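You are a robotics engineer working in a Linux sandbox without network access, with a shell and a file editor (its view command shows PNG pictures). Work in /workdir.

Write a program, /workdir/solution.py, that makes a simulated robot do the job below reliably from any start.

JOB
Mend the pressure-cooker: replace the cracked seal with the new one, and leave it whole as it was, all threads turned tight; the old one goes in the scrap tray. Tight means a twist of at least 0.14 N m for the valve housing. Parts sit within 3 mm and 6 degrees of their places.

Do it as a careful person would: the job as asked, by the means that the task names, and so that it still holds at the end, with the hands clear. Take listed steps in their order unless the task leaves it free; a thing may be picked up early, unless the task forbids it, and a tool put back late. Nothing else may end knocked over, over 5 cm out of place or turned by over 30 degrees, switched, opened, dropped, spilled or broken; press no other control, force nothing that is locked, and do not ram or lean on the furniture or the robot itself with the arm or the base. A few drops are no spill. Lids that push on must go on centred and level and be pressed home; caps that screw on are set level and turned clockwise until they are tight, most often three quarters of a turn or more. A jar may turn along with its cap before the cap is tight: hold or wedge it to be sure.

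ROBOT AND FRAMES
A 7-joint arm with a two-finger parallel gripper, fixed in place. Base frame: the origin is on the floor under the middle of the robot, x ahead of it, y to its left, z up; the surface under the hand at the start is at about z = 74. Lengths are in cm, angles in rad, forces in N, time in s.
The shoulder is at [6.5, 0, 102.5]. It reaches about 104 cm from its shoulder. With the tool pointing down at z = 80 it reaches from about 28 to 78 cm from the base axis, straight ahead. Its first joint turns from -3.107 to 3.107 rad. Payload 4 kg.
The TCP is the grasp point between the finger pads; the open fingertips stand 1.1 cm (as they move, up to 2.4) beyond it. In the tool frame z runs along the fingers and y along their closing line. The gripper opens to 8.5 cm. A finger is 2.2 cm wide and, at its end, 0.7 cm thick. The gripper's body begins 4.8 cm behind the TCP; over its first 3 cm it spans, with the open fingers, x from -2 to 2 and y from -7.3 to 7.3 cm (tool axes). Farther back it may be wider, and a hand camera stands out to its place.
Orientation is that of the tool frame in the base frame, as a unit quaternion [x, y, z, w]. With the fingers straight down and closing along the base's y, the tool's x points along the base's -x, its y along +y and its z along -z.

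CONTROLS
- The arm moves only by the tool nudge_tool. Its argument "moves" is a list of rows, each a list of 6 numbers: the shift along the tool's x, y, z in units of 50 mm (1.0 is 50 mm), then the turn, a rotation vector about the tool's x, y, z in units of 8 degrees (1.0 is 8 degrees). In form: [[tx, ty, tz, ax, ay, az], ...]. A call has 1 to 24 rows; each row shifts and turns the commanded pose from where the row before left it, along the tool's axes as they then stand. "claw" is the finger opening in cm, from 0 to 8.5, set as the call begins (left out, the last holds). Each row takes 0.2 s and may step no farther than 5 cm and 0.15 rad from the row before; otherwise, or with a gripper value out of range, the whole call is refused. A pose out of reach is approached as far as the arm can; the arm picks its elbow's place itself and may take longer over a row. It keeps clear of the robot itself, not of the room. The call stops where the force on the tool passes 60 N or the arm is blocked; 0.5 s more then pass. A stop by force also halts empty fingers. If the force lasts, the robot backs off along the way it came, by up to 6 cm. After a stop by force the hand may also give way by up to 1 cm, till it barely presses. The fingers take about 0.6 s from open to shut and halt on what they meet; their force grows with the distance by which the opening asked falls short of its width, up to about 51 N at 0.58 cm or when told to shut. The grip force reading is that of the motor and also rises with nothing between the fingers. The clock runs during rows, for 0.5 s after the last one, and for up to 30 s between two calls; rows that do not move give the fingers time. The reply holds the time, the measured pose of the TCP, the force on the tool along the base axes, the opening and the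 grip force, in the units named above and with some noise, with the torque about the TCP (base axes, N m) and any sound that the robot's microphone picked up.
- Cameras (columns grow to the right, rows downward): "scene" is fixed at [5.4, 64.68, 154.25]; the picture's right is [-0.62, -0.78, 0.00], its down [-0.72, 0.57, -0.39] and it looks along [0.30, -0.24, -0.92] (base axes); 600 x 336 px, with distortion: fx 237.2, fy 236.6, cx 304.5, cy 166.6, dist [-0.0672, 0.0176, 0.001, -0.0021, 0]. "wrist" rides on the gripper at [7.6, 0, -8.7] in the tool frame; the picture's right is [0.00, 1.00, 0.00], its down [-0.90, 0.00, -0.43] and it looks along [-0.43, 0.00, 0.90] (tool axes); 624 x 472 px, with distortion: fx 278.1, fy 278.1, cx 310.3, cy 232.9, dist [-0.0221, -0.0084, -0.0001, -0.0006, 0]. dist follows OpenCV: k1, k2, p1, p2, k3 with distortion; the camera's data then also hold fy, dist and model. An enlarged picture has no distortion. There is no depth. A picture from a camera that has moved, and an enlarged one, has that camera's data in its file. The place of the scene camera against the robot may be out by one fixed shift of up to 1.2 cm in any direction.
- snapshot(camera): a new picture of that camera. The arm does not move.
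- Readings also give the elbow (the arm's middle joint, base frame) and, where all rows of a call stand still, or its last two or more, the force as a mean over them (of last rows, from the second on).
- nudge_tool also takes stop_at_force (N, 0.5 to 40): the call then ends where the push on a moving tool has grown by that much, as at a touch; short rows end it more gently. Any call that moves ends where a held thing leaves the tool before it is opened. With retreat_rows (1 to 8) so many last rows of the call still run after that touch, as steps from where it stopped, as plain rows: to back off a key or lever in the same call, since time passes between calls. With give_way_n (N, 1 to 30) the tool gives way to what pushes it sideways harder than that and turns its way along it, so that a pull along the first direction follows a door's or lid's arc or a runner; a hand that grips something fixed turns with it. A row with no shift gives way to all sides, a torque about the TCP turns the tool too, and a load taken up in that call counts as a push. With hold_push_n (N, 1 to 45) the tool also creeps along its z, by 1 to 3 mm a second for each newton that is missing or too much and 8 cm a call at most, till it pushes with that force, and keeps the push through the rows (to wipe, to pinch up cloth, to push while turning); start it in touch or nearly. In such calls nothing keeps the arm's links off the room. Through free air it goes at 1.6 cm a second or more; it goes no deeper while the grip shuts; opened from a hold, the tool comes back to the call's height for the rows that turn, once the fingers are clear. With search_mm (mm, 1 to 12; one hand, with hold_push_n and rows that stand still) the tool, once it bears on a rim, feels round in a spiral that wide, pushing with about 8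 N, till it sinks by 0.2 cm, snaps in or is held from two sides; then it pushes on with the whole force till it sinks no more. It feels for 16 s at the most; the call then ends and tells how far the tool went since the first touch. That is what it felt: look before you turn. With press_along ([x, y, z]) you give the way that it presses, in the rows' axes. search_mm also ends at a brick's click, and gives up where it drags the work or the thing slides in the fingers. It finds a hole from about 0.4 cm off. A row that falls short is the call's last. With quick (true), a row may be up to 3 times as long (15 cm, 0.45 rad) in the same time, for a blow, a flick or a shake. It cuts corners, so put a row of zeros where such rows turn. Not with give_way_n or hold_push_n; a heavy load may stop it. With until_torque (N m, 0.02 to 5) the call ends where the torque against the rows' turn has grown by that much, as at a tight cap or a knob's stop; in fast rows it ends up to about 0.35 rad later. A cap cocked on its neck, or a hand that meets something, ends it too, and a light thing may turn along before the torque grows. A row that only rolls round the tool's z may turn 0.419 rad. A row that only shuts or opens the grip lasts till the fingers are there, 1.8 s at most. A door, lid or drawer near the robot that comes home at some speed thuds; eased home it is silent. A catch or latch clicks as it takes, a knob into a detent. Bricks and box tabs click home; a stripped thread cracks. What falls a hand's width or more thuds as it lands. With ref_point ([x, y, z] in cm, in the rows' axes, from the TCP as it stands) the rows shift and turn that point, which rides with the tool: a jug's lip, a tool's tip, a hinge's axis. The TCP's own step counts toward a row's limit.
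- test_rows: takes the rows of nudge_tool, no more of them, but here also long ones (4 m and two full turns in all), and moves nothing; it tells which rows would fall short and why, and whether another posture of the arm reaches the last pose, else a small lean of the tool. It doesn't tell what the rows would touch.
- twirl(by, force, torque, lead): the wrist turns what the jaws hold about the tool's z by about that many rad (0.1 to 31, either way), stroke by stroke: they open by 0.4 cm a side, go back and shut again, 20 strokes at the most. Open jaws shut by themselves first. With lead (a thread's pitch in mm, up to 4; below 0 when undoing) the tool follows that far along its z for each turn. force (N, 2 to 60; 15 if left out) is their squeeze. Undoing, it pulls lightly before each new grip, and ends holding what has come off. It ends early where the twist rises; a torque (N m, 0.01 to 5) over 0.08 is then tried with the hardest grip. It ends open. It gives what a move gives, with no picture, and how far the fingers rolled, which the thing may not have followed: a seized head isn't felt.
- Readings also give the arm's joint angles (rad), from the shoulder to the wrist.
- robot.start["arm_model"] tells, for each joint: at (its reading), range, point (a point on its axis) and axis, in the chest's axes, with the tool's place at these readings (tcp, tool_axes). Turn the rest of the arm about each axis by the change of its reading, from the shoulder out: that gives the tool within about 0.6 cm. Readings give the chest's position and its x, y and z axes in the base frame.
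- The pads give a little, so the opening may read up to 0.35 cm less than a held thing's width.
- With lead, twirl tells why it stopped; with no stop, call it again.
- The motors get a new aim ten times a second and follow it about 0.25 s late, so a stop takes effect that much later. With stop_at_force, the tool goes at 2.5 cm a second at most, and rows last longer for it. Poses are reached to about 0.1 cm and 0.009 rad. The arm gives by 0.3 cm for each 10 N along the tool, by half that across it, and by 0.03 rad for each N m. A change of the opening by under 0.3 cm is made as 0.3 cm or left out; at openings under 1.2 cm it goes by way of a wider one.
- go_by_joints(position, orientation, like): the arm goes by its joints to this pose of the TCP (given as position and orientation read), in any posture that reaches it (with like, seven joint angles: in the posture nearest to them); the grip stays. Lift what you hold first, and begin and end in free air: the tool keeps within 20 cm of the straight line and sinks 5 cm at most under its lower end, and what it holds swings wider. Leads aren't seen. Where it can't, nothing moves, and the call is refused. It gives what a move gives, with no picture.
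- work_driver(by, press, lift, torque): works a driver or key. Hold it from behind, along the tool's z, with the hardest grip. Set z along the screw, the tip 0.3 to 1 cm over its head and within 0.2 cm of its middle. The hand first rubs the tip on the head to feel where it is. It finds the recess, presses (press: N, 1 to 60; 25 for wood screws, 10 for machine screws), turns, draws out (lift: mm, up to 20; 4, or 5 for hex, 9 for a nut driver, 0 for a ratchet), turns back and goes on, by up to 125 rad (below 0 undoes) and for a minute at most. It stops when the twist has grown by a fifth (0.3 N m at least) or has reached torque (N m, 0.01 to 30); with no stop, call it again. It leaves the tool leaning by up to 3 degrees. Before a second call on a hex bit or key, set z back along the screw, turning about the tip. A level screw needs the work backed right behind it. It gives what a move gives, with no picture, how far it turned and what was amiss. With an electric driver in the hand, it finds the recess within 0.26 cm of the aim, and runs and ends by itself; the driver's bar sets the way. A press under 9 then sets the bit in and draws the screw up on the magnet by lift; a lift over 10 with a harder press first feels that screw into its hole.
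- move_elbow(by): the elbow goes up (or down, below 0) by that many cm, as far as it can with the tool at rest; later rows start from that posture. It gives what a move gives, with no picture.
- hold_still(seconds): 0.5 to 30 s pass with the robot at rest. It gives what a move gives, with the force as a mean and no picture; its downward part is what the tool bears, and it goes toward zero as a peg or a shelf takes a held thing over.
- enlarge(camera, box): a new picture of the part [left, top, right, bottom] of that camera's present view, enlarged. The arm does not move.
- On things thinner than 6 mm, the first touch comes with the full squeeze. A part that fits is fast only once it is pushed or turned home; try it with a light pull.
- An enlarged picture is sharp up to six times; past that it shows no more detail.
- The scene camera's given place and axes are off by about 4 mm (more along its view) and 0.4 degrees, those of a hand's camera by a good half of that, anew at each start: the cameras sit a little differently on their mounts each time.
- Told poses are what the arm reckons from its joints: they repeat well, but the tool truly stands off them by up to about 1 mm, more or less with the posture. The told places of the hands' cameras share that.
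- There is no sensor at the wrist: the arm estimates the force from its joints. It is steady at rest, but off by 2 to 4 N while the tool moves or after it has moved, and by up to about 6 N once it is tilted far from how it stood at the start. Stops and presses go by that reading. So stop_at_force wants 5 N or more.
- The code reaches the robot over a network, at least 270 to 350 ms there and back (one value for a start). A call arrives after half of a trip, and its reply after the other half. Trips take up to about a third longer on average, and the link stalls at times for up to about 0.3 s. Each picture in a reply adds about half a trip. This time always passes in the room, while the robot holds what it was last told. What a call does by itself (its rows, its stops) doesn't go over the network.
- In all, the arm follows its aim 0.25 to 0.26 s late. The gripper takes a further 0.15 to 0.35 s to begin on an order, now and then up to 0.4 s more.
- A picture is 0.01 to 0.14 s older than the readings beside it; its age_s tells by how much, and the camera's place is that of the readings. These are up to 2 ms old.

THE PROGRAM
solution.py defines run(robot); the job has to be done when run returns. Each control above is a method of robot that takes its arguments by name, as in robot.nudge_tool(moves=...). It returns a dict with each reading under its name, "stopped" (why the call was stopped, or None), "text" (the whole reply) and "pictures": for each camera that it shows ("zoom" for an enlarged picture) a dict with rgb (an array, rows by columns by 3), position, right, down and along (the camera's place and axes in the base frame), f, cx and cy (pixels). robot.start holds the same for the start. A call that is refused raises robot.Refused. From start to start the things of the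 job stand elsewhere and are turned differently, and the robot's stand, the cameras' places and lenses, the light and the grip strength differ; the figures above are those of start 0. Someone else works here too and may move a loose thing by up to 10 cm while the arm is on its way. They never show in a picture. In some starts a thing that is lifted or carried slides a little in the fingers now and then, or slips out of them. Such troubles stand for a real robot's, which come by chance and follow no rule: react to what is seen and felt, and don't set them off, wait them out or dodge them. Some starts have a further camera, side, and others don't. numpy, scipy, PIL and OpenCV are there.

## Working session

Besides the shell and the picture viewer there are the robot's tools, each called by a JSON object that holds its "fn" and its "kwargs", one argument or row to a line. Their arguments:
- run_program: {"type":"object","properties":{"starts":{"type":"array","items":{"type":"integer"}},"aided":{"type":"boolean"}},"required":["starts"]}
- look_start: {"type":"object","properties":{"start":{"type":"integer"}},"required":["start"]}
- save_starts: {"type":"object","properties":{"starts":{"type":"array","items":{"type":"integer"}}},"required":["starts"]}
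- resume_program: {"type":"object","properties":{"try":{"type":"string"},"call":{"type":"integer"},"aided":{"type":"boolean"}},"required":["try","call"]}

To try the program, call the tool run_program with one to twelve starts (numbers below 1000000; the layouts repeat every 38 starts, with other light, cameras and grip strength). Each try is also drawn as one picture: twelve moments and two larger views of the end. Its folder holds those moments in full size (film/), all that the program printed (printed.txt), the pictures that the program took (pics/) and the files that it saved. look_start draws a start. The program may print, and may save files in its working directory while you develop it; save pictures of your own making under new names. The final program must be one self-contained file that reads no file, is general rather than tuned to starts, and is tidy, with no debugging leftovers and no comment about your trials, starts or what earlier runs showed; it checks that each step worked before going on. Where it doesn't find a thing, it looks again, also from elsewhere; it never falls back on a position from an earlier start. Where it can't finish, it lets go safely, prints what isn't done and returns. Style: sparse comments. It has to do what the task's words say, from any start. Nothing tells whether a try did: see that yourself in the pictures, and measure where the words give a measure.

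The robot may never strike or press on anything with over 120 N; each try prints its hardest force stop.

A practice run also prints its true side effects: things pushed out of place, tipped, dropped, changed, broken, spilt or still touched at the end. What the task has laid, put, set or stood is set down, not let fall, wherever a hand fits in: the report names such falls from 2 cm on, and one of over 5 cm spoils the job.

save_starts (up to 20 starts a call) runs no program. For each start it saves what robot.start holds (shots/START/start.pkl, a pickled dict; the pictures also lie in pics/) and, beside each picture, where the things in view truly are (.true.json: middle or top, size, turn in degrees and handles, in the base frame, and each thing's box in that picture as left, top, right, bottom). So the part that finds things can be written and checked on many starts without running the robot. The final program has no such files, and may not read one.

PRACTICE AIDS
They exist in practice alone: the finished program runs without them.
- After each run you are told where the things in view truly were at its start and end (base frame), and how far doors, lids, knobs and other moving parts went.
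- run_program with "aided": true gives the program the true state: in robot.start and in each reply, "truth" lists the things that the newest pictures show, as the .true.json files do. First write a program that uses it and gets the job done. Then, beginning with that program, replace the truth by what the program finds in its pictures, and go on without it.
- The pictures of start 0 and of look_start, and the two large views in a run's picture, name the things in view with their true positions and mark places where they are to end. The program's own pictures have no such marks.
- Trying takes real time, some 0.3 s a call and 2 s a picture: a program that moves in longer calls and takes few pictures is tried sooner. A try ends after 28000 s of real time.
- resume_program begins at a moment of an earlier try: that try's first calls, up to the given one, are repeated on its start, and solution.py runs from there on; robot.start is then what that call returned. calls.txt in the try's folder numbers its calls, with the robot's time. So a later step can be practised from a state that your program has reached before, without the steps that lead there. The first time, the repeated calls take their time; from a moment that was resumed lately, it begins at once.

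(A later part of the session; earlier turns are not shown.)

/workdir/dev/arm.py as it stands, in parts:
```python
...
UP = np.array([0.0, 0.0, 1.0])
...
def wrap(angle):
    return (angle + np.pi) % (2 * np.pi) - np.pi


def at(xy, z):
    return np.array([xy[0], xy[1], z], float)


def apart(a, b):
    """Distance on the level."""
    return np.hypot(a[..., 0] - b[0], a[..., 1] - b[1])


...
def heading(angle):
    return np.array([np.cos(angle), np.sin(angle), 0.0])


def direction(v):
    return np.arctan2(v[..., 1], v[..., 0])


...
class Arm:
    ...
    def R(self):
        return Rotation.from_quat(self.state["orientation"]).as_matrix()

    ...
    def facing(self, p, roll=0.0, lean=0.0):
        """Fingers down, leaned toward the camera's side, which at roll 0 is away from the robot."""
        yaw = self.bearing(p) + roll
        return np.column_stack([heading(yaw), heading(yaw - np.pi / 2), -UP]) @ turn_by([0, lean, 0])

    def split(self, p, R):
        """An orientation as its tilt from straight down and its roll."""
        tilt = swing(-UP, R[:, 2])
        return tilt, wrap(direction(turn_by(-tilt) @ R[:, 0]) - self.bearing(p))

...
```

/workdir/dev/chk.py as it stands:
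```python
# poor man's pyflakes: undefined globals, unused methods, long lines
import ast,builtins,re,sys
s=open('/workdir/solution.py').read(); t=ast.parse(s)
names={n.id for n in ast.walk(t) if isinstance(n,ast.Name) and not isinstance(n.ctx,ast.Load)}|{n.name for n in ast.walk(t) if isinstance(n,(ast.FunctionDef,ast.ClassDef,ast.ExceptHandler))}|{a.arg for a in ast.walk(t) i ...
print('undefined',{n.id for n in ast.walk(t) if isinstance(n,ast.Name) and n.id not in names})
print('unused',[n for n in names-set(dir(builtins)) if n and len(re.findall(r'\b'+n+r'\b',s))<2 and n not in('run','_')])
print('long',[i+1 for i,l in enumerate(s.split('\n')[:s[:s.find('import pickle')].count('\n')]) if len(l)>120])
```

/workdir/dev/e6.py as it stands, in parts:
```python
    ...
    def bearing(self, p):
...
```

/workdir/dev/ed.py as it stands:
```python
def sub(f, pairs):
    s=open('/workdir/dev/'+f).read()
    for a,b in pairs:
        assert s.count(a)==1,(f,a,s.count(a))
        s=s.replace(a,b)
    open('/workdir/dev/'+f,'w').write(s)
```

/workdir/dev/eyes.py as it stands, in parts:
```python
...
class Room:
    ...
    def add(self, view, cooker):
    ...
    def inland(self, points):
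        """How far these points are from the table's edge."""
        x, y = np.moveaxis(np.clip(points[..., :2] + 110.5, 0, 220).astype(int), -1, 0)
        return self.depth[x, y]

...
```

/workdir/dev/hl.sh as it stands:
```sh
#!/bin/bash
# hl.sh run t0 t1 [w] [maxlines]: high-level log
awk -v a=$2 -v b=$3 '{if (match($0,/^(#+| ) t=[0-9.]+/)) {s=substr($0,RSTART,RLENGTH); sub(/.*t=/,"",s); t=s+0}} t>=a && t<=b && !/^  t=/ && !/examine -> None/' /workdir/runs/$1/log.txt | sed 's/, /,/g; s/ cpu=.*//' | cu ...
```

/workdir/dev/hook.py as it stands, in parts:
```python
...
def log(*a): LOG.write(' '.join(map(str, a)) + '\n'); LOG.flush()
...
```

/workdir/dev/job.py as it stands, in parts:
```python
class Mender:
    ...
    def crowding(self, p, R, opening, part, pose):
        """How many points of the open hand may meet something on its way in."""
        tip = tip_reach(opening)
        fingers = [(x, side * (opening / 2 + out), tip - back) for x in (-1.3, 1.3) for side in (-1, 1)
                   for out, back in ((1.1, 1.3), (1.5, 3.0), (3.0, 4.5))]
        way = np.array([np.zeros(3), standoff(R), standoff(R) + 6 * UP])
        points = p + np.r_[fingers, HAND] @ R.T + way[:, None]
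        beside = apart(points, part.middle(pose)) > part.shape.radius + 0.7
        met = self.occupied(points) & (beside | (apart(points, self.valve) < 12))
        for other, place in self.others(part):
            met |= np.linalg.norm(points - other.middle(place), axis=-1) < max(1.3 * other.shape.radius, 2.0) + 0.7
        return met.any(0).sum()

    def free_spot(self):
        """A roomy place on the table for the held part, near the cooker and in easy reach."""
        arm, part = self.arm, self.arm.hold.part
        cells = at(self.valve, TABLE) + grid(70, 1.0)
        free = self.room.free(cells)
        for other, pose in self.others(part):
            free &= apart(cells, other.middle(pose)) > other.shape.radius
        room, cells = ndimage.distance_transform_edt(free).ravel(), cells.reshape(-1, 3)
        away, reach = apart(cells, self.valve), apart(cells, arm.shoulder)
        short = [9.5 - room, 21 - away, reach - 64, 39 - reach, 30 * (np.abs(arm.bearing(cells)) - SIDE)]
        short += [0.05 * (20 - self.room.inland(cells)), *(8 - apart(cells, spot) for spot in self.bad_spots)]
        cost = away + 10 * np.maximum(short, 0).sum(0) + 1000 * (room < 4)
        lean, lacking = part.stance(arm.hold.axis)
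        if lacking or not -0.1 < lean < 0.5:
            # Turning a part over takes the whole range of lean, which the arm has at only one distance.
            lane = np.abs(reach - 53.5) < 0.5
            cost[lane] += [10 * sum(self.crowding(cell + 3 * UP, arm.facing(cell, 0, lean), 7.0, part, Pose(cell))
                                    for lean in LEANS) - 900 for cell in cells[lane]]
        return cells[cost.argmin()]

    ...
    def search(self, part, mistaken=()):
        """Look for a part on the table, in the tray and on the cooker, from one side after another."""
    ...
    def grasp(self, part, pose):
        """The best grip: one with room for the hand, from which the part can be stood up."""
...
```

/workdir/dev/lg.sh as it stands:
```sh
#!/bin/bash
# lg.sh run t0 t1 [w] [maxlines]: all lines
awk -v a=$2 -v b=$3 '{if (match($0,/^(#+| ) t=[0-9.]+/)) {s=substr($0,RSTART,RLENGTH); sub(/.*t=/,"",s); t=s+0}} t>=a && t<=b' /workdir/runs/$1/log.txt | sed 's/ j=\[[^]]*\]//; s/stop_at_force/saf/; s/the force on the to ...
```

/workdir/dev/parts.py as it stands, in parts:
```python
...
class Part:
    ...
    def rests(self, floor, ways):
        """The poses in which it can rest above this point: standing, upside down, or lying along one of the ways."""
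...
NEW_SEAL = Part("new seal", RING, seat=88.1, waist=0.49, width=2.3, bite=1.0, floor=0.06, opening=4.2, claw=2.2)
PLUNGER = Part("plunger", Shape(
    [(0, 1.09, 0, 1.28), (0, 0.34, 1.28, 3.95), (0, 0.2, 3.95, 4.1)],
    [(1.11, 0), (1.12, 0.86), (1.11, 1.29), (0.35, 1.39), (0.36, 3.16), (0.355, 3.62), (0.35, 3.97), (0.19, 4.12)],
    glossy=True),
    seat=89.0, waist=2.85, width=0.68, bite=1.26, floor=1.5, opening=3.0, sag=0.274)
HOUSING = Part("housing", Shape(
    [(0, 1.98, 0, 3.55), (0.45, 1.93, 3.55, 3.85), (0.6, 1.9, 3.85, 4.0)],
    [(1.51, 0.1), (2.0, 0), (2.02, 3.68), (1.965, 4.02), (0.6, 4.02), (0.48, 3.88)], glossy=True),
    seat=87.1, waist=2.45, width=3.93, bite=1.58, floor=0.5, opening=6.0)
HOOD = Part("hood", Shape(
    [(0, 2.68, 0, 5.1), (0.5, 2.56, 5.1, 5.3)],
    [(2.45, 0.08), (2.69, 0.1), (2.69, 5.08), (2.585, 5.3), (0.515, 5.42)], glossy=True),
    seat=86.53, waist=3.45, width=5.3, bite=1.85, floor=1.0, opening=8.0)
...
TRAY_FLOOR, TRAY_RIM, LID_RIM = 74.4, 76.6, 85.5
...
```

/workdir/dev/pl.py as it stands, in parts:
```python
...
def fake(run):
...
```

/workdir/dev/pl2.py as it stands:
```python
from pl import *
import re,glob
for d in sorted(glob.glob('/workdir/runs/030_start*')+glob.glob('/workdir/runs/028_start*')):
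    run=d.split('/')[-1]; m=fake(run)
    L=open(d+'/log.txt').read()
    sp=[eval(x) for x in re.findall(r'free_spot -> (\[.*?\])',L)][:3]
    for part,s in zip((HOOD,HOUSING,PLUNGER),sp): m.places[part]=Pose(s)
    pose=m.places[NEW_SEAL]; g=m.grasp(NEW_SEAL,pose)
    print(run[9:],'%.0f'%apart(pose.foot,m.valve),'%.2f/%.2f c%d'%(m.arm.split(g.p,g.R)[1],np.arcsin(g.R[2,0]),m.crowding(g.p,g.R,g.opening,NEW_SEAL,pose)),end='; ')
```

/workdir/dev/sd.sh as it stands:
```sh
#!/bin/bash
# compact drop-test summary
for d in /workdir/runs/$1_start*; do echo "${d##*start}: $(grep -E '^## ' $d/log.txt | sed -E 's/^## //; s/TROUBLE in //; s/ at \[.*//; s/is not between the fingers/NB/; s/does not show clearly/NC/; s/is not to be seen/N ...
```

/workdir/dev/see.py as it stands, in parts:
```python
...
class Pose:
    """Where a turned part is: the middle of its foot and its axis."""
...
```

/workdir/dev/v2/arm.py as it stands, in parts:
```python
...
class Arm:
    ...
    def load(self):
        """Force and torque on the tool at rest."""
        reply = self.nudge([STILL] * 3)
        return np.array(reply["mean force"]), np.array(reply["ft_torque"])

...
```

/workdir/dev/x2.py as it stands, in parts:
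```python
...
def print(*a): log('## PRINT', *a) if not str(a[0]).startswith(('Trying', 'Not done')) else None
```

{"fn": "run_program", "kwargs": {
  "starts": [60,61,62,63,64,65,66,67,68,69],
  "aided": true
}}

```text
start 60: the program ran to its end; ended at 1226 s after 621 calls; force stops 0; side effects: none; picture: runs/035_start60/film.png
truly, at the start (base frame, cm): pressure cooker middle [30.9, 66.1, 81.7], turned 62.0 degrees; new seal middle [40.0, 43.1, 74.4], turned -172.0 degrees; valve plunger middle [28.6, 61.6, 91.1], turned 62.0 degrees; steam hood middle [28.6, 61.6, 89.2], turned 62.0 degrees; cooker scrap top [62.0, 56.3, 74.4], turned -25.0 degrees
truly, at the end (base frame, cm): pressure cooker middle [30.8, 66.1, 81.7], turned 62.0 degrees; new seal middle [46.0, 36.5, 75.1], turned -108.0 degrees; valve plunger middle [46.4, 34.5, 76.0], turned 93.0 degrees; valve housing middle [51.4, 85.1, 76.0], turned -146.0 degrees; steam hood middle [54.7, 21.7, 76.6], turned -2.0 degrees; cracked seal middle [28.5, 61.7, 88.6], turned 62.0 degrees; cooker scrap top [62.0, 56.3, 74.4], turned -25.0 degrees; scrap tray middle [62.0, 56.3, 75.3], turned -25.0 degrees

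start 61: the program ran to its end; ended at 1434 s after 753 calls; force stops 0; side effects: none; picture: runs/035_start61/film.png
truly, at the start (base frame, cm): pressure cooker middle [25.4, 69.3, 81.7], turned 88.0 degrees; new seal middle [52.9, 43.2, 74.4], turned 110.0 degrees; valve plunger middle [25.2, 64.3, 91.1], turned 88.0 degrees; steam hood middle [25.2, 64.3, 89.2], turned 88.0 degrees; cooker scrap top [54.2, 54.9, 74.4], turned -42.0 degrees
truly, at the end (base frame, cm): pressure cooker middle [25.1, 70.9, 81.8], turned 85.0 degrees; valve plunger middle [43.6, 36.7, 76.0], turned 4.0 degrees; valve housing middle [51.2, 29.2, 76.0], turned -162.0 degrees; steam hood middle [35.9, 44.0, 76.6], turned 48.0 degrees; cracked seal middle [24.7, 65.9, 88.6], turned 85.0 degrees; cooker scrap top [54.2, 54.9, 74.4], turned -42.0 degrees

start 62: the program ran to its end; ended at 821 s after 400 calls; force stops 0; side effects: none; picture: runs/035_start62/film.png
truly, at the start (base frame, cm): pressure cooker middle [36.9, 53.4, 81.7], turned 64.0 degrees; new seal middle [49.3, 37.8, 74.4], turned 179.0 degrees; valve plunger middle [34.7, 48.9, 91.1], turned 64.0 degrees; steam hood middle [34.7, 48.9, 89.2], turned 64.0 degrees; cooker scrap top [61.2, 40.1, 74.4], turned -54.0 degrees
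truly, at the end (base frame, cm):

start 63: the program ran to its end; ended at 831 s after 406 calls; force stops 0; side effects: none; picture: runs/035_start63/film.png
truly, at the start (base frame, cm): pressure cooker middle [32.5, 66.4, 81.7], turned 64.0 degrees; new seal middle [52.8, 41.7, 74.4], turned -158.0 degrees; valve plunger middle [30.3, 61.9, 91.1], turned 64.0 degrees; steam hood middle [30.3, 61.9, 89.2], turned 64.0 degrees; cooker scrap top [61.9, 54.9, 74.4], turned -65.0 degrees
truly, at the end (base frame, cm): pressure cooker middle [32.4, 66.3, 81.8], turned 65.0 degrees; new seal middle [64.5, 44.0, 74.4], turned -4.0 degrees; valve plunger middle [48.8, 30.1, 76.0], turned 167.0 degrees; valve housing middle [19.0, 55.2, 76.0], turned 62.0 degrees; steam hood middle [40.2, 40.7, 76.6], turned -44.0 degrees; cracked seal middle [30.3, 61.8, 88.6], turned 65.0 degrees; cooker scrap top [61.9, 54.9, 74.4], turned -65.0 degrees; scrap tray middle [61.9, 54.9, 75.3], turned -65.0 degrees

start 64: the program ran to its end; ended at 999 s after 485 calls; force stops 0; side effects: none; picture: runs/035_start64/film.png
truly, at the start (base frame, cm): pressure cooker middle [68.2, 16.0, 81.7], turned -12.0 degrees; new seal middle [62.3, -11.6, 74.4], turned -28.0 degrees; valve plunger middle [63.3, 17.0, 91.1], turned -12.0 degrees; steam hood middle [63.3, 17.0, 89.2], turned -12.0 degrees; cooker scrap top [78.0, -15.5, 74.4], turned -66.0 degrees
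truly, at the end (base frame, cm): pressure cooker middle [68.3, 15.9, 81.7], turned -11.0 degrees; new seal middle [62.7, -14.2, 74.4], turned 115.0 degrees; valve plunger middle [56.1, -20.5, 76.0], turned -30.0 degrees; valve housing middle [42.4, 39.7, 76.0], turned -124.0 degrees; steam hood middle [53.7, 43.2, 76.6], turned 117.0 degrees; cracked seal middle [63.4, 16.9, 88.5], turned -11.0 degrees; cooker scrap top [78.0, -15.5, 74.4], turned -66.0 degrees; scrap tray middle [78.0, -15.5, 75.3], turned -66.0 degrees

start 65: the program ran to its end; ended at 966 s after 479 calls; force stops 0; side effects: none; picture: runs/035_start65/film.png
truly, at the start (base frame, cm): pressure cooker middle [66.1, -19.6, 81.7], turned -84.0 degrees; new seal middle [73.7, 14.2, 74.4], turned 57.0 degrees; valve plunger middle [65.6, -14.6, 91.1], turned -84.0 degrees; steam hood middle [65.6, -14.6, 89.2], turned -84.0 degrees; cooker scrap top [60.6, 13.5, 74.4], turned 98.0 degrees; leaflet middle [40.6, -2.8, 87.3], turned 94.0 degrees
truly, at the end (base frame, cm): pressure cooker middle [71.5, -18.1, 81.7], turned -53.0 degrees; new seal middle [70.2, -3.4, 75.2], turned 148.0 degrees; steam hood middle [44.3, -37.5, 76.6], turned -97.0 degrees; cracked seal middle [68.4, -14.1, 88.6], turned -53.0 degrees; cooker scrap top [60.6, 13.5, 74.4], turned 98.0 degrees; scrap tray middle [60.6, 13.5, 75.3], turned 98.0 degrees; leaflet middle [40.6, -2.8, 87.3], turned 94.0 degrees

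start 66: the program ran to its end; ended at 1225 s after 614 calls; force stops 0; side effects: none; picture: runs/035_start66/film.png
truly, at the start (base frame, cm): pressure cooker middle [33.6, 57.2, 81.7], turned 110.0 degrees; new seal middle [48.8, 36.7, 74.4], turned -83.0 degrees; steam hood middle [35.3, 52.5, 89.2], turned 110.0 degrees; cooker scrap top [64.5, 33.7, 74.4], turned -60.0 degrees
truly, at the end (base frame, cm): pressure cooker middle [33.6, 57.0, 81.7], turned 110.0 degrees; new seal middle [50.9, 42.9, 74.4], turned 63.0 degrees; valve plunger middle [44.4, 33.1, 74.9], turned 63.0 degrees; valve housing middle [50.1, 55.3, 76.0], turned -145.0 degrees; steam hood middle [31.0, 36.1, 76.7], turned 85.0 degrees; cooker scrap top [64.5, 33.7, 74.4], turned -60.0 degrees; scrap tray middle [64.5, 33.7, 75.3], turned -60.0 degrees; leaflet middle [65.6, 73.1, 87.3], turned -39.0 degrees

start 67: the program ran to its end; ended at 949 s after 453 calls; force stops 0; side effects: none; picture: runs/035_start67/film.png
truly, at the start (base frame, cm): pressure cooker middle [68.9, -15.4, 81.7], turned 7.0 degrees; new seal middle [49.8, -43.4, 74.4], turned 122.0 degrees; valve plunger middle [64.0, -16.1, 91.1], turned 7.0 degrees; steam hood middle [64.0, -16.1, 89.2], turned 7.0 degrees; cooker scrap top [60.0, -48.7, 74.4], turned -135.0 degrees
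truly, at the end (base frame, cm): pressure cooker middle [68.7, -15.8, 81.7], turned 7.0 degrees; new seal middle [45.1, -33.2, 74.4], turned -165.0 degrees; valve plunger middle [48.7, -31.9, 76.0], turned -18.0 degrees; valve housing middle [59.8, 4.0, 76.0], turned 113.0 degrees; steam hood middle [38.9, -42.1, 76.6], turned 95.0 degrees; cracked seal middle [63.8, -16.4, 88.6], turned 7.0 degrees; cooker scrap top [60.0, -48.7, 74.4], turned -135.0 degrees; scrap tray middle [60.0, -48.7, 75.3], turned -135.0 degrees

start 68: the program ran to its end; ended at 917 s after 437 calls; force stops 0; side effects: none; picture: runs/035_start68/film.png
truly, at the start (base frame, cm): pressure cooker middle [24.3, 67.6, 81.7], turned 110.0 degrees; new seal middle [36.6, 43.7, 74.4], turned -113.0 degrees; valve plunger middle [26.0, 62.9, 91.1], turned 110.0 degrees; steam hood middle [26.0, 62.9, 89.2], turned 110.0 degrees; cooker scrap top [51.1, 49.1, 74.4], turned -11.0 degrees
truly, at the end (base frame, cm): pressure cooker middle [24.3, 67.3, 81.7], turned 110.0 degrees; new seal middle [30.8, 45.9, 74.4], turned -26.0 degrees; valve plunger middle [46.5, 34.1, 76.0], turned -84.0 degrees; valve housing middle [59.4, 36.5, 76.0], turned 35.0 degrees; steam hood middle [59.0, 21.2, 76.6], turned 10.0 degrees; cracked seal middle [26.0, 62.6, 88.6], turned 110.0 degrees; cooker scrap top [51.1, 49.1, 74.4], turned -11.0 degrees; scrap tray middle [51.1, 49.1, 75.3], turned -11.0 degrees

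start 69: the program ran to its end; ended at 1061 s after 507 calls; force stops 0; side effects: none; picture: runs/035_start69/film.png
truly, at the start (base frame, cm): pressure cooker middle [33.8, 62.0, 81.7], turned 63.0 degrees; new seal middle [50.5, 49.7, 74.4], turned 172.0 degrees; valve plunger middle [31.5, 57.6, 91.1], turned 63.0 degrees; steam hood middle [31.5, 57.6, 89.2], turned 63.0 degrees; cooker scrap top [70.9, 49.3, 74.4], turned -33.0 degrees
truly, at the end (base frame, cm): pressure cooker middle [33.4, 61.6, 81.7], turned 63.0 degrees; new seal middle [52.8, 43.6, 74.4], turned -135.0 degrees; valve plunger middle [42.4, 59.2, 74.9], turned 11.0 degrees; valve housing middle [52.6, 26.5, 76.0], turned -168.0 degrees; steam hood middle [43.5, 37.5, 76.6], turned -73.0 degrees; cracked seal middle [31.1, 57.2, 88.6], turned 63.0 degrees; cooker scrap top [70.9, 49.3, 74.4], turned -33.0 degrees; scrap tray middle [70.9, 49.3, 75.3], turned -33.0 degrees
```

```bash
cd /workdir/dev; ./sd.sh 035 700
```

```text
60: ;252 put_down: SLIP;|D housing 290 ;OK 26s ;|D housing 335 ;376 find: MET;530 find: NCx3;FAILED housing NC;|D hood 777 ;896 put_down: SLIPx2;OK 256s ;|D plunger 1060 ;OK 90s ;|D new seal 1180 ;OK 38s ;END 1225 
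61: ;|D housing 297 ;OK 215s ;|D housing 530 ;OK 138s ;|D hood 697 ;OK 132s ;|D plunger 857 ;OK 162s ;|D new seal 1048 ;1138 search: NSx4;FAILED new seal NS;END 1433 
62: ;|D housing 305 ;OK 133s ;|D housing 457 ;563 put_down: SLIP;OK 188s ;|D hood 675 ;OK 25s ;FAILED plunger SLIP;|D new seal 770 ;OK 43s ;END 820 
63: ;|D housing 300 ;OK 16s ;|D housing 336 ;368 find: METx4;FAILED housing MET;|D hood 446 ;495 put_down: SLIP;OK 179s ;|D plunger 652 ;OK 99s ;|D new seal 781 ;OK 42s ;END 830 
64: ;|D housing 301 ;OK 86s ;|D housing 406 ;508 put_down: SLIP;539 take: WAY ;OK 246s ;|D hood 704 ;OK 16s ;|D plunger 751 ;850 put_down: SLIP;OK 183s ;|D new seal 963 ;OK 29s ;END 999 
65: ;217 put_down: SLIP;|D housing 302 ;350 put_down: SLIP;407 find: METx3;FAILED housing MET;|D hood 470 ;739 find: NC;OK 356s ;|D plunger 883 ;OK 43s ;FAILED new seal SLIP;END 966 
66: ;|D housing 288 ;358 take: WAY ;OK 183s ;|D housing 489 ;OK 42s ;|D hood 564 ;600 find: MET;804 find: NCx3;FAILED hood NC;|D plunger 1083 ;1093 find: METx4;FAILED plunger MET;|D new seal 1177 ;OK 41s ;END 1225 
67: ;|D housing 303 ;OK 145s ;|D housing 465 ;OK 86s ;|D hood 582 ;OK 112s ;|D plunger 722 ;765 take: WAY ;OK 147s ;|D new seal 900 ;OK 41s ;END 949 
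68: ;|D housing 302 ;372 find: METx4;FAILED housing MET;|D hood 507 ;OK 157s ;|D plunger 704 ;OK 110s ;|D new seal 842 ;856 find: METx4;FAILED new seal MET;END 917 
69: ;|D housing 293 ;344 put_down: SLIP;OK 137s ;|D housing 447 ;489 take: WAY x2;OK 172s ;|D hood 649 ;OK 112s ;|D plunger 788 ;933 find: METx4;FAILED plunger MET;|D new seal 1014 ;OK 40s ;END 1061 
```

```bash
cd /workdir/dev; for a in "63 336 446" "68 302 440" "68 842 917" "69 900 1014" "66 1083 1177" "65 350 470"; do set -- $a; echo "== $a"; ./lg.sh 035_start$1 $2 $3 2>/dev/null >/dev/null; awk -v a=$2 -v b=$3 '{if (match($0,/^(#+| ) t=[0-9.]+/)) {s=substr($0,RSTART,RLENGTH); sub(/.*t=/,"",s); t=s+0}} t>=a && t<=b' ../runs/035_start$1/log.txt | grep -E "grasp ->|search ->|stopped in|blocked" | sed -E 's/, /,/g; s/ F=.*(stopped in row [0-9]+: .{22}).*/ \1/; s/\{.*\}//; s/ready=//' | cut -c1-100 | head -9; done
```

```text
== 63 336 446
#   grasp ->  [30.48,52.84,89.08] roll=0.00 lean=0.00 w=3.9 1
#   search -> Pose([17.28,56.21,76.2] tilt 90 s=0.67) 
#   grasp ->  [19.51,54.99,76.66] roll=1.31 lean=0.85 w=4.0 0
  t=368.1 nudge6  p=[20.98,54.31,87.65] stopped in row 5: the force on the tool 
#   grasp ->  [18.57,55.51,76.96] roll=1.29 lean=-0.30 w=4.0 0
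  t=380.9 nudge5  p=[18.06,55.89,86.72] stopped in row 5: the force on the tool 
#   grasp ->  [19.06,55.24,76.97] roll=1.30 lean=0.25 w=4.0 0
  t=392.9 nudge5  p=[19.51,55.09,87.47] stopped in row 4: the force on the tool 
#   grasp ->  [18.33,55.64,76.83] roll=-1.85 lean=0.60 w=4.0 0
== 68 302 440
#   grasp ->  [35.94,32.43,77.1] roll=0.00 lean=0.00 w=3.9 1
#   search -> Pose([26.75,62.74,88.51] tilt 9 s=0.87) 
#   search -> Pose([29.08,48.05,76.12] tilt 95 s=0.40) 
#   grasp ->  [28.63,49.25,76.88] roll=0.79 lean=0.50 w=4.0 0
  t=372.4 nudge5  p=[29.37,48.49,85.27] stopped in row 5: the force on the tool 
#   grasp ->  [28.63,49.25,76.88] roll=-2.35 lean=-0.50 w=4.0 0
  t=390.4 nudge5  p=[29.07,48.27,85.33] stopped in row 5: the force on the tool 
#   grasp ->  [28.76,48.9,76.53] roll=0.80 lean=1.00 w=4.0 0
#   search -> Pose([26.4,62.77,88.59] tilt 2 s=0.91) 
== 68 842 917
#   grasp ->  [31.14,51.48,76.2] roll=0.41 lean=1.05 w=2.3 0
  t=856.7 nudge6  p=[31.09,49.55,86.47] stopped in row 5: the force on the tool 
#   grasp ->  [31.8,52.43,76.62] roll=1.21 lean=0.65 w=2.3 1
  t=871.1 nudge5  p=[32.82,51.57,86.24] stopped in row 5: the force on the tool 
#   grasp ->  [31.41,52.4,76.67] roll=-2.39 lean=-0.55 w=2.3 0
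  t=890.1 nudge5  p=[31.88,51.3,86.46] stopped in row 5: the force on the tool 
#   grasp ->  [31.14,51.48,76.2] roll=0.41 lean=1.05 w=2.3 0
  t=908.5 nudge6  p=[30.96,49.42,85.85] stopped in row 5: the force on the tool 
== 69 900 1014
#   search -> Pose([41.97,61.24,75.33] tilt 107 s=0.58) 
#   grasp ->  [42.51,59.06,76.77] roll=-2.35 lean=-0.55 w=2.2 0
  t=933.2 nudge5  p=[42.89,58.04,88.05] stopped in row 4: the force on the tool 
#   grasp ->  [42.58,58.77,76.32] roll=0.80 lean=1.05 w=2.2 0
  t=950.6 nudge6  p=[43.09,56.85,87.67] stopped in row 5: the force on the tool 
#   grasp ->  [42.19,60.37,76.79] roll=0.78 lean=0.45 w=2.2 0
  t=962.4 nudge5  p=[42.52,59.5,88.15] stopped in row 4: the force on the tool 
#   grasp ->  [42.16,60.48,76.87] roll=-2.36 lean=0.00 w=2.2 0
  t=979.7 nudge5  p=[42.06,60.45,88.03] stopped in row 4: the force on the tool 
== 66 1083 1177
#   grasp ->  [40.88,39.24,78.09] roll=1.20 lean=0.20 w=0.7 1
  t=1093.5 nudge5  p=[41.14,38.96,86.02] stopped in row 5: the force on the tool 
#   grasp ->  [40.86,39.07,78.14] roll=0.80 lean=0.55 w=0.7 1
  t=1106.4 nudge5  p=[41.0,37.89,85.61] stopped in row 5: the force on the tool 
#   grasp ->  [40.84,39.33,78.0] roll=-2.00 lean=0.00 w=0.7 1
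  t=1124.0 nudge5  p=[40.93,39.26,86.14] stopped in row 5: the force on the tool 
#   grasp ->  [41.04,39.16,78.14] roll=1.60 lean=0.55 w=0.7 1
  t=1143.3 nudge5  p=[41.95,38.47,85.93] stopped in row 5: the force on the tool 
#   grasp ->  [48.85,36.6,76.49] roll=0.00 lean=0.05 w=2.3 1
== 65 350 470
#   grasp ->  [45.42,-38.76,77.1] roll=0.00 lean=0.00 w=3.9 1
#   search -> Pose([65.62,-14.53,86.87] tilt 1 s=0.78) 
#   search -> Pose([65.21,-35.53,76.32] tilt 92 s=0.50) 
#   grasp ->  [66.98,-35.33,77.01] roll=0.64 lean=0.00 w=4.0 0
  t=407.0 nudge5  p=[66.93,-35.32,88.03] stopped in row 4: the force on the tool 
#   grasp ->  [66.28,-35.41,76.73] roll=0.65 lean=0.75 w=4.0 0
  t=419.1 nudge5  p=[64.85,-35.66,87.48] stopped in row 4: the force on the tool 
#   grasp ->  [66.98,-35.33,77.01] roll=-2.50 lean=0.00 w=4.0 0
  t=436.7 nudge5  p=[66.93,-35.31,88.02] stopped in row 4: the force on the tool 
```

```bash
cd /workdir/dev; python3 - <<'EOF'
import re,glob,numpy as np
n=0
for d in sorted(glob.glob('/workdir/runs/028_start*')+glob.glob('/workdir/runs/03[0145]_start*')):
    L=open(d+'/log.txt').read().split('\n'); n+=1
    v=np.array(eval(re.search(r'valve=(\[.*?\])','\n'.join(L))[1]))
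    drop=False
    for i,l in enumerate(L):
        if '## DROP' in l: drop=True
        if '## STOOD' in l or '## FAILED' in l: drop=False
        m=re.search(r't=(\S+) nudge_tool RAISED the (.*) has slipped out p=(\[.*?\])',l)
        if not m: continue
        p=np.array(eval(m[3])); prev=next(x for x in L[i-1::-1] if ' p=[' in x); p0=np.array(eval(re.search(r' p=(\[.*?\])',prev)[1]))
        nx=next((x for x in L[i:] if 'find ->' in x),''); f=re.search(r'Pose\((\[.*?\]) tilt (\d+)',nx)
        print(d[15:].replace('_start',':'),'D' if drop else '',m[2][:7],'r %.0f>%.0f z %.0f>%.0f'%(np.hypot(*(p0-v)[:2]),np.hypot(*(p-v)[:2]),p0[2],p[2]),('-> r%.0f t%s'%(np.hypot(*(np.array(eval(f[1]))-v)[:2]),f[2]) if f else ''),end=' | ')
print(n)
EOF
```

```text
28:14  plunger r 32>32 z 81>94 -> r26 t106 | 28:16  hood r 23>23 z 81>98  | 28:5  housing r 25>25 z 80>88 -> r29 t90 | 28:5  housing r 21>21 z 100>84 -> r28 t180 | 30:14  housing r 0>23 z 98>98 -> r24 t90 | 30:20  housing r 22>22 z 80>96 -> r22 t90 | 30:30  housing r 31>31 z 80>90 -> r32 t90 | 30:31  plunger r 31>31 z 81>92 -> r31 t0 | 31:44  new sea r 40>40 z 80>97 -> r37 t0 | 31:47  housing r 0>0 z 92>98 -> r0 t5 | 31:72  plunger r 22>22 z 81>88 -> r22 t0 | 34:42  new sea r 25>25 z 76>78 -> r25 t0 | 34:51  new sea r 3>3 z 95>95 -> r3 t20 | 34:52  housing r 0>22 z 98>98 -> r26 t90 | 35:60  plunger r 33>33 z 99>83 -> r33 t0 | 35:60 D hood r 47>47 z 80>98 -> r47 t90 | 35:60 D hood r 47>47 z 80>91 -> r42 t90 | 35:62 D housing r 37>37 z 80>87 -> r31 t90 | 35:62  plunger r 41>23 z 92>92 -> r18 t0 | 35:63 D hood r 23>23 z 80>95 -> r26 t180 | 35:64 D housing r 26>26 z 80>89 -> r30 t180 | 35:64 D plunger r 38>38 z 80>95 -> r39 t106 | 35:65  housing r 28>28 z 98>90 -> r28 t0 | 35:65 D housing r 31>31 z 80>96 -> r21 t0 | 35:65  new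 sea r 30>19 z 92>92  | 35:69 D housing r 26>26 z 80>90 -> r20 t90 | 58
```

```bash
cd /workdir/dev; cat > pl4.py <<'EOF'
from pl import *
import glob
seen=set(); rows=[]
for d in sorted(glob.glob('/workdir/runs/028_start*')+glob.glob('/workdir/runs/03[014]_start*')):
    run=d.split('/')[-1]; s=int(run.split('start')[1])
    if s%38 in seen: continue
    seen.add(s%38); m=fake(run); out=[]
    for part in (HOOD,HOUSING,PLUNGER):
        m.arm.hold=types.SimpleNamespace(part=part,axis=np.array([0,0,-1.]))
        p=m.free_spot(); g=m.grasp(part,Pose(p)); m.places[part]=Pose(p)
        out.append([apart(p,m.valve),m.room.inland(p),apart(p,m.arm.shoulder),m.crowding(p+3*UP,m.arm.facing(p),8,part,Pose(p))])
    rows.append(out)
rows=np.array(rows); print(len(rows))
for k,n in enumerate(('away','inland','reach','crowd')):
    print(n,[np.percentile(rows[:,i,k],[0,20,50,80,100]).round().astype(int).tolist() for i in range(3)])
EOF
python3 pl4.py; cp job.py /tmp/job_keep.py; sed -i 's/9.5 - room, 21 - away/9.5 - room, 0.3 * (26 - away)/; s/0.05 \* (20 - self.room.inland(cells))/0.15 * (16 - self.room.inland(cells))/' job.py; python3 pl4.py
```

```text
36
away [[21, 21, 21, 22, 24], [21, 21, 22, 31, 37], [21, 21, 31, 35, 43]]
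inland [[13, 19, 21, 25, 57], [10, 15, 24, 31, 45], [10, 15, 21, 29, 35]]
reach [[40, 46, 48, 54, 61], [39, 45, 51, 60, 64], [39, 42, 50, 56, 64]]
crowd [[0, 0, 0, 1, 2], [0, 0, 0, 1, 4], [0, 0, 0, 1, 3]]
36
away [[26, 26, 26, 26, 33], [24, 26, 29, 34, 39], [21, 24, 31, 38, 46]]
inland [[13, 16, 18, 24, 52], [11, 17, 23, 28, 42], [10, 14, 18, 27, 39]]
reach [[39, 42, 44, 54, 63], [41, 44, 51, 60, 64], [39, 41, 49, 58, 64]]
crowd [[0, 0, 0, 0, 1], [0, 0, 0, 0, 4], [0, 0, 0, 0, 2]]
```

```bash
cd /workdir/dev; cat > pl5.py <<'EOF'
from pl import *
def case(run,part,mid,rolld,tilt=90):
    m=fake(run); b=m.arm.bearing(np.array(mid,float))
    way=heading(b+rolld); rests=part.rests(at(mid,74),[way]); pose=rests[0] if tilt==0 else max(rests,key=lambda r:r.tilt if r.tilt<2.5 else 0)
    m.places.pop(NEW_SEAL); out=[]
    for k in range(4):
        g=m.grasp(part,pose); m.bad_grips.append(g)
        out.append('%.2f/%.2f c%d'%(m.arm.split(g.p,g.R)[1],np.arcsin(g.R[2,0]),m.crowding(g.p,g.R,g.opening,part,pose)))
    print(run,'r%.1f'%apart(np.array(mid),m.valve),'radial roll %.2f'%wrap(direction(np.array(mid,float)-m.valve)-b),out)
case('035_start63',HOUSING,[19.0,55.2,76],1.3)
case('035_start68',HOUSING,[28.7,49.2,76],0.8)
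case('035_start68',NEW_SEAL,[31.8,52.9,74],0,0)
case('035_start69',PLUNGER,[42.4,59.2,75],0.8)
case('035_start66',PLUNGER,[40.9,39.3,75],0,0)
case('035_start65',HOUSING,[66.9,-35.3,76],0.64)
EOF
python3 pl5.py; python3 - <<'EOF'
from ed import sub
sub('job.py',[('''        """How many points of the open hand may meet something on its way in."""''','''        """How many points of the open hand may meet something on its way in; those in the pot count fivefold."""'''),
('''        return met.any(0).sum()
''','''        in_pot = (apart(points, self.valve) < 10.7) & (points[..., 2] < LID_RIM)
        return (met + 4 * in_pot).max(0).sum()
''')])
EOF
python3 pl5.py; grep -n "search ->" ../runs/035_start68/log.txt | tail -3 | cut -c1-100
```

```text
035_start63 r13.1 radial roll 2.34 ['-1.85/1.05 c8', '1.29/-0.55 c10', '-0.28/0.65 c1', '-1.85/1.05 c8']
035_start68 r14.0 radial roll -2.51 ['0.81/0.40 c0', '-2.34/-0.15 c0', '0.81/0.95 c0', '0.81/0.40 c0']
035_start68 r11.6 radial roll -2.16 ['1.21/0.65 c2', '0.82/1.00 c1', '0.41/0.65 c6', '-1.99/-0.50 c3']
035_start69 r11.0 radial roll -0.87 ['0.82/0.70 c14', '-2.33/0.00 c15', '0.81/0.00 c17', '-2.32/-0.50 c15']
035_start66 r14.3 radial roll -2.01 ['1.20/0.20 c2', '0.80/0.55 c2', '-2.00/-0.15 c2', '1.60/0.55 c4']
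035_start65 r20.7 radial roll -0.98 ['0.65/1.00 c0', '0.64/-0.05 c3', '-2.50/-0.50 c1', '0.65/0.50 c3']
035_start63 r13.1 radial roll 2.34 ['-0.28/0.65 c1', '-0.28/0.65 c1', '-0.28/0.65 c1', '-0.28/0.65 c1']
035_start68 r14.0 radial roll -2.51 ['0.81/0.40 c0', '-2.34/-0.15 c0', '0.81/0.95 c0', '0.81/0.40 c0']
035_start68 r11.6 radial roll -2.16 ['0.81/0.65 c3', '1.22/1.00 c1', '0.81/0.65 c3', '1.22/1.00 c1']
035_start69 r11.0 radial roll -0.87 ['-0.77/-0.05 c37', '-0.77/-0.05 c37', '-0.77/-0.05 c37', '-0.77/-0.05 c37']
035_start66 r14.3 radial roll -2.01 ['1.20/0.20 c2', '0.80/0.55 c2', '-2.00/-0.15 c2', '1.60/0.55 c4']
035_start65 r20.7 radial roll -0.98 ['0.65/1.00 c0', '0.64/-0.05 c3', '-2.50/-0.50 c1', '0.65/0.50 c3']
427:#   search -> Pose([26.62, 20.73, 79.34] tilt 180 s=1.07) 
508:#   search -> Pose([59.1, 21.1, 73.88] tilt 0 s=1.01) 
582:#   search -> Pose([42.32, 19.96, 75.25] tilt 106 s=0.62) 
```

```bash
cd /workdir/dev; ./hl.sh 035_start66 564 700 120 200 | grep -E "search ->|grasp ->|##|examine ->" | head -14; python3 - <<'EOF'
import pickle
R=pickle.load(open('/workdir/runs/035_start61/rec.pkl','rb'))
print([(i,r['t']) for i,r in enumerate(R) if r['t']>1048 and not r['fits']][:6], R[-1]['truth']['new seal'])
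R=pickle.load(open('/workdir/runs/035_start66/rec.pkl','rb'))
print([(i,round(r['t'])) for i,r in enumerate(R) if 564<r['t']<680], R[-1]['truth']['steam hood'])
EOF
```

```text
## DROP hood t=564.4 at [34.7,30.9,97.75]
#   grasp ->  [34.7,30.88,77.61] roll=0.00 lean=0.20 w=5.3 ready=1
#   examine -> Pose([34.09,34.99,76.7] tilt 89 s=0.52) err=[-0.0,-0.21,0.05] ttilt=90
#   examine -> Pose([34.09,35.09,76.64] tilt 89 s=0.57) err=[0.0,-0.1,0.0] ttilt=90
#   search -> Pose([34.09,35.09,76.64] tilt 89 s=0.57) 
#   grasp ->  [33.66,37.37,77.44] roll=0.82 lean=0.30 w=5.4 ready=0
## t=600.7 TROUBLE in find: the arm met something
#   grasp ->  [33.73,37.02,77.2] roll=0.83 lean=0.85 w=5.4 ready=0
#   examine -> Pose([33.1,40.4,76.68] tilt 90 s=0.47) err=[0.02,-0.0,-0.02] ttilt=90
#   grasp ->  [33.74,37.22,77.07] roll=0.84 lean=1.05 w=5.4 ready=0
#   examine -> Pose([34.15,35.12,76.68] tilt 90 s=0.44) err=[0.03,-0.08,-0.02] ttilt=90
#   grasp ->  [33.76,37.07,77.23] roll=0.84 lean=0.80 w=5.4 ready=0
#   examine -> Pose([34.07,34.96,76.57] tilt 89 s=0.52) err=[-0.01,-0.23,-0.07] ttilt=90
#   examine -> Pose([65.47,35.6,77.69] tilt 105 s=0.46) err=[30.58,0.01,0.31] ttilt=90
[(141, 1073.8), (153, 1092.3), (158, 1102.8), (170, 1122.8), (178, 1138.0), (187, 1171.0)] {'name': 'new seal', 'centre': [10.7, -14.1, 5.0], 'size': [2.6, 2.5, 0.9], 'yaw': 8.0, 'tilt': 180, 'foot_top_z': [4.6, 5.5], 't': 1388.5}
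[(73, 577), (74, 577), (75, 586), (76, 586), (77, 590), (78, 615), (79, 618), (80, 621), (81, 621), (82, 633), (83, 633), (84, 633), (85, 633), (86, 633), (87, 633), (88, 633), (89, 633), (90, 633), (91, 633), (92, 633), (93, 633), (94, 633), (95, 653), (96, 660), (97, 660), (98, 660), (99, 660), (100, 660), (101, 660), (102, 660), (103, 660), (104, 660), (105, 660), (106, 660), (107, 660), (108, 678)] {'name': 'steam hood', 'centre': [31.0, 36.1, 76.7], 'size': [5.4, 5.2, 5.3], 'yaw': 85.0, 'tilt': 90, 'foot_top_z': [73.9, 79.5], 't': 1218.2}
```

```bash
cd /workdir/dev; python3 - <<'EOF'
import re
for f in ('arm.py','see.py','parts.py','eyes.py','job.py'):
    s=open(f).read().strip('\n')+'\n'
    open(f,'w').write(s if f=='arm.py' else '\n\n'+s)
EOF
./mk.sh arm.py see.py parts.py eyes.py job.py; python3 chk.py; python3 -c "
s=open('/workdir/solution.py').read(); print(len(s.split('\n')), '\n\n\n\n' in s, [w for w in ('open(','pickle','truth','log(') if w in s])"; grep -n "#" ../solution.py | cut -c1-130 | sed 's/  */ /g'; python3 pl2.py | cut -c1-200; mkdir -p v4; cp arm.py see.py parts.py eyes.py job.py v4/
```

```text
undefined set()
unused []
long []
1432 False ['log(']
12:STRETCH = 72.3 # comfortable shoulder-to-wrist distance
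13:FOLDED = 23.6 # least such distance
14:SIDE = 1.15 # bearing beyond which a raised arm comes near the camera mast
15:LEANS = (-0.55, 1.05) # how far the hand can lean close above the table
252: self.blockers = [] # tests for points inside things that stand in the way
374: angles += [-0.35, 0.0, 0.35] # lying, it mirrors the room in stripes
381: even = np.diff(np.round(run), prepend=0) > 0 # foreshortened edges get fewer points
453: # A pose that shows few edges fits easily, so what counts is how much edge is explained.
457:Grip = namedtuple("Grip", "p R width opening ready") # ready: fit for going straight onto the valve
476: self.seat = seat # height of its foot when fitted
477: self.waist, self.width = waist, width # where it is gripped when it stands
478: self.bite, self.floor = bite, floor # fingertips beyond the waist, and at least above the foot
480: self.sag = sag # how far its axis can slope when it lies
562:THREAD, STROKE = 6 * np.pi, 4.6 # the housing's whole turn, and the wrist's
564:CLEAR = 95.0 # carried things stay above the valve
565:TALLEST = 102.0 # and here above everything
566:GOOD = 0.5 # least score of a true fit
584: self.lens = View(arm.state["pictures"]["wrist"]) # in the tool frame
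586: self.shift = np.zeros(3) # its true place less the told one
630: self.bore_at = 0.0 # how far above the table it last came to bear
755: self.stack = [OLD_SEAL, PLUNGER, HOUSING, HOOD] # what is seated on the valve
756: self.places = {} # where the parts were last
758: self.undone = 0.0 # how far the housing has been turned back
805: # The work place
858: # Turning a part over takes the whole range of lean, which the arm has at only one distance.
864: # Moving about
910: # Looking
1121: # Taking and putting
1141: # Pulling upward far out takes more than the shoulder has, unless the hand leans outward.
1259: # Bearing equally high at two spots, it has slid down unseen and does stand on the table.
1293: # The valve
1315: # Turned back from the very end of its thread, it would take the cooker along.
1350: # The arm gives way outward under load; pressing a little inward makes up for it.
1401: # The plunger only rests on its seat, so a mishap may have knocked it off.
12 26 0.00/0.00 c0; 13 26 0.00/0.00 c0; 14 29 0.00/0.00 c0; 15 33 -0.40/0.00 c0; 16 29 -0.40/0.00 c0; 17 29 -0.80/0.00 c0; 19 22 -0.40/0.30 c0; 21 31 0.00/0.00 c0; 27 30 0.00/0.00 c0; 36 37 0.00/0.00 
```

```bash
cd /workdir; wc -l solution.py; cd dev; python3 chk.py; ls ../runs | tail -3
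```

```text
1431 solution.py
undefined set()
unused []
long []
035_start67
035_start68
035_start69
```

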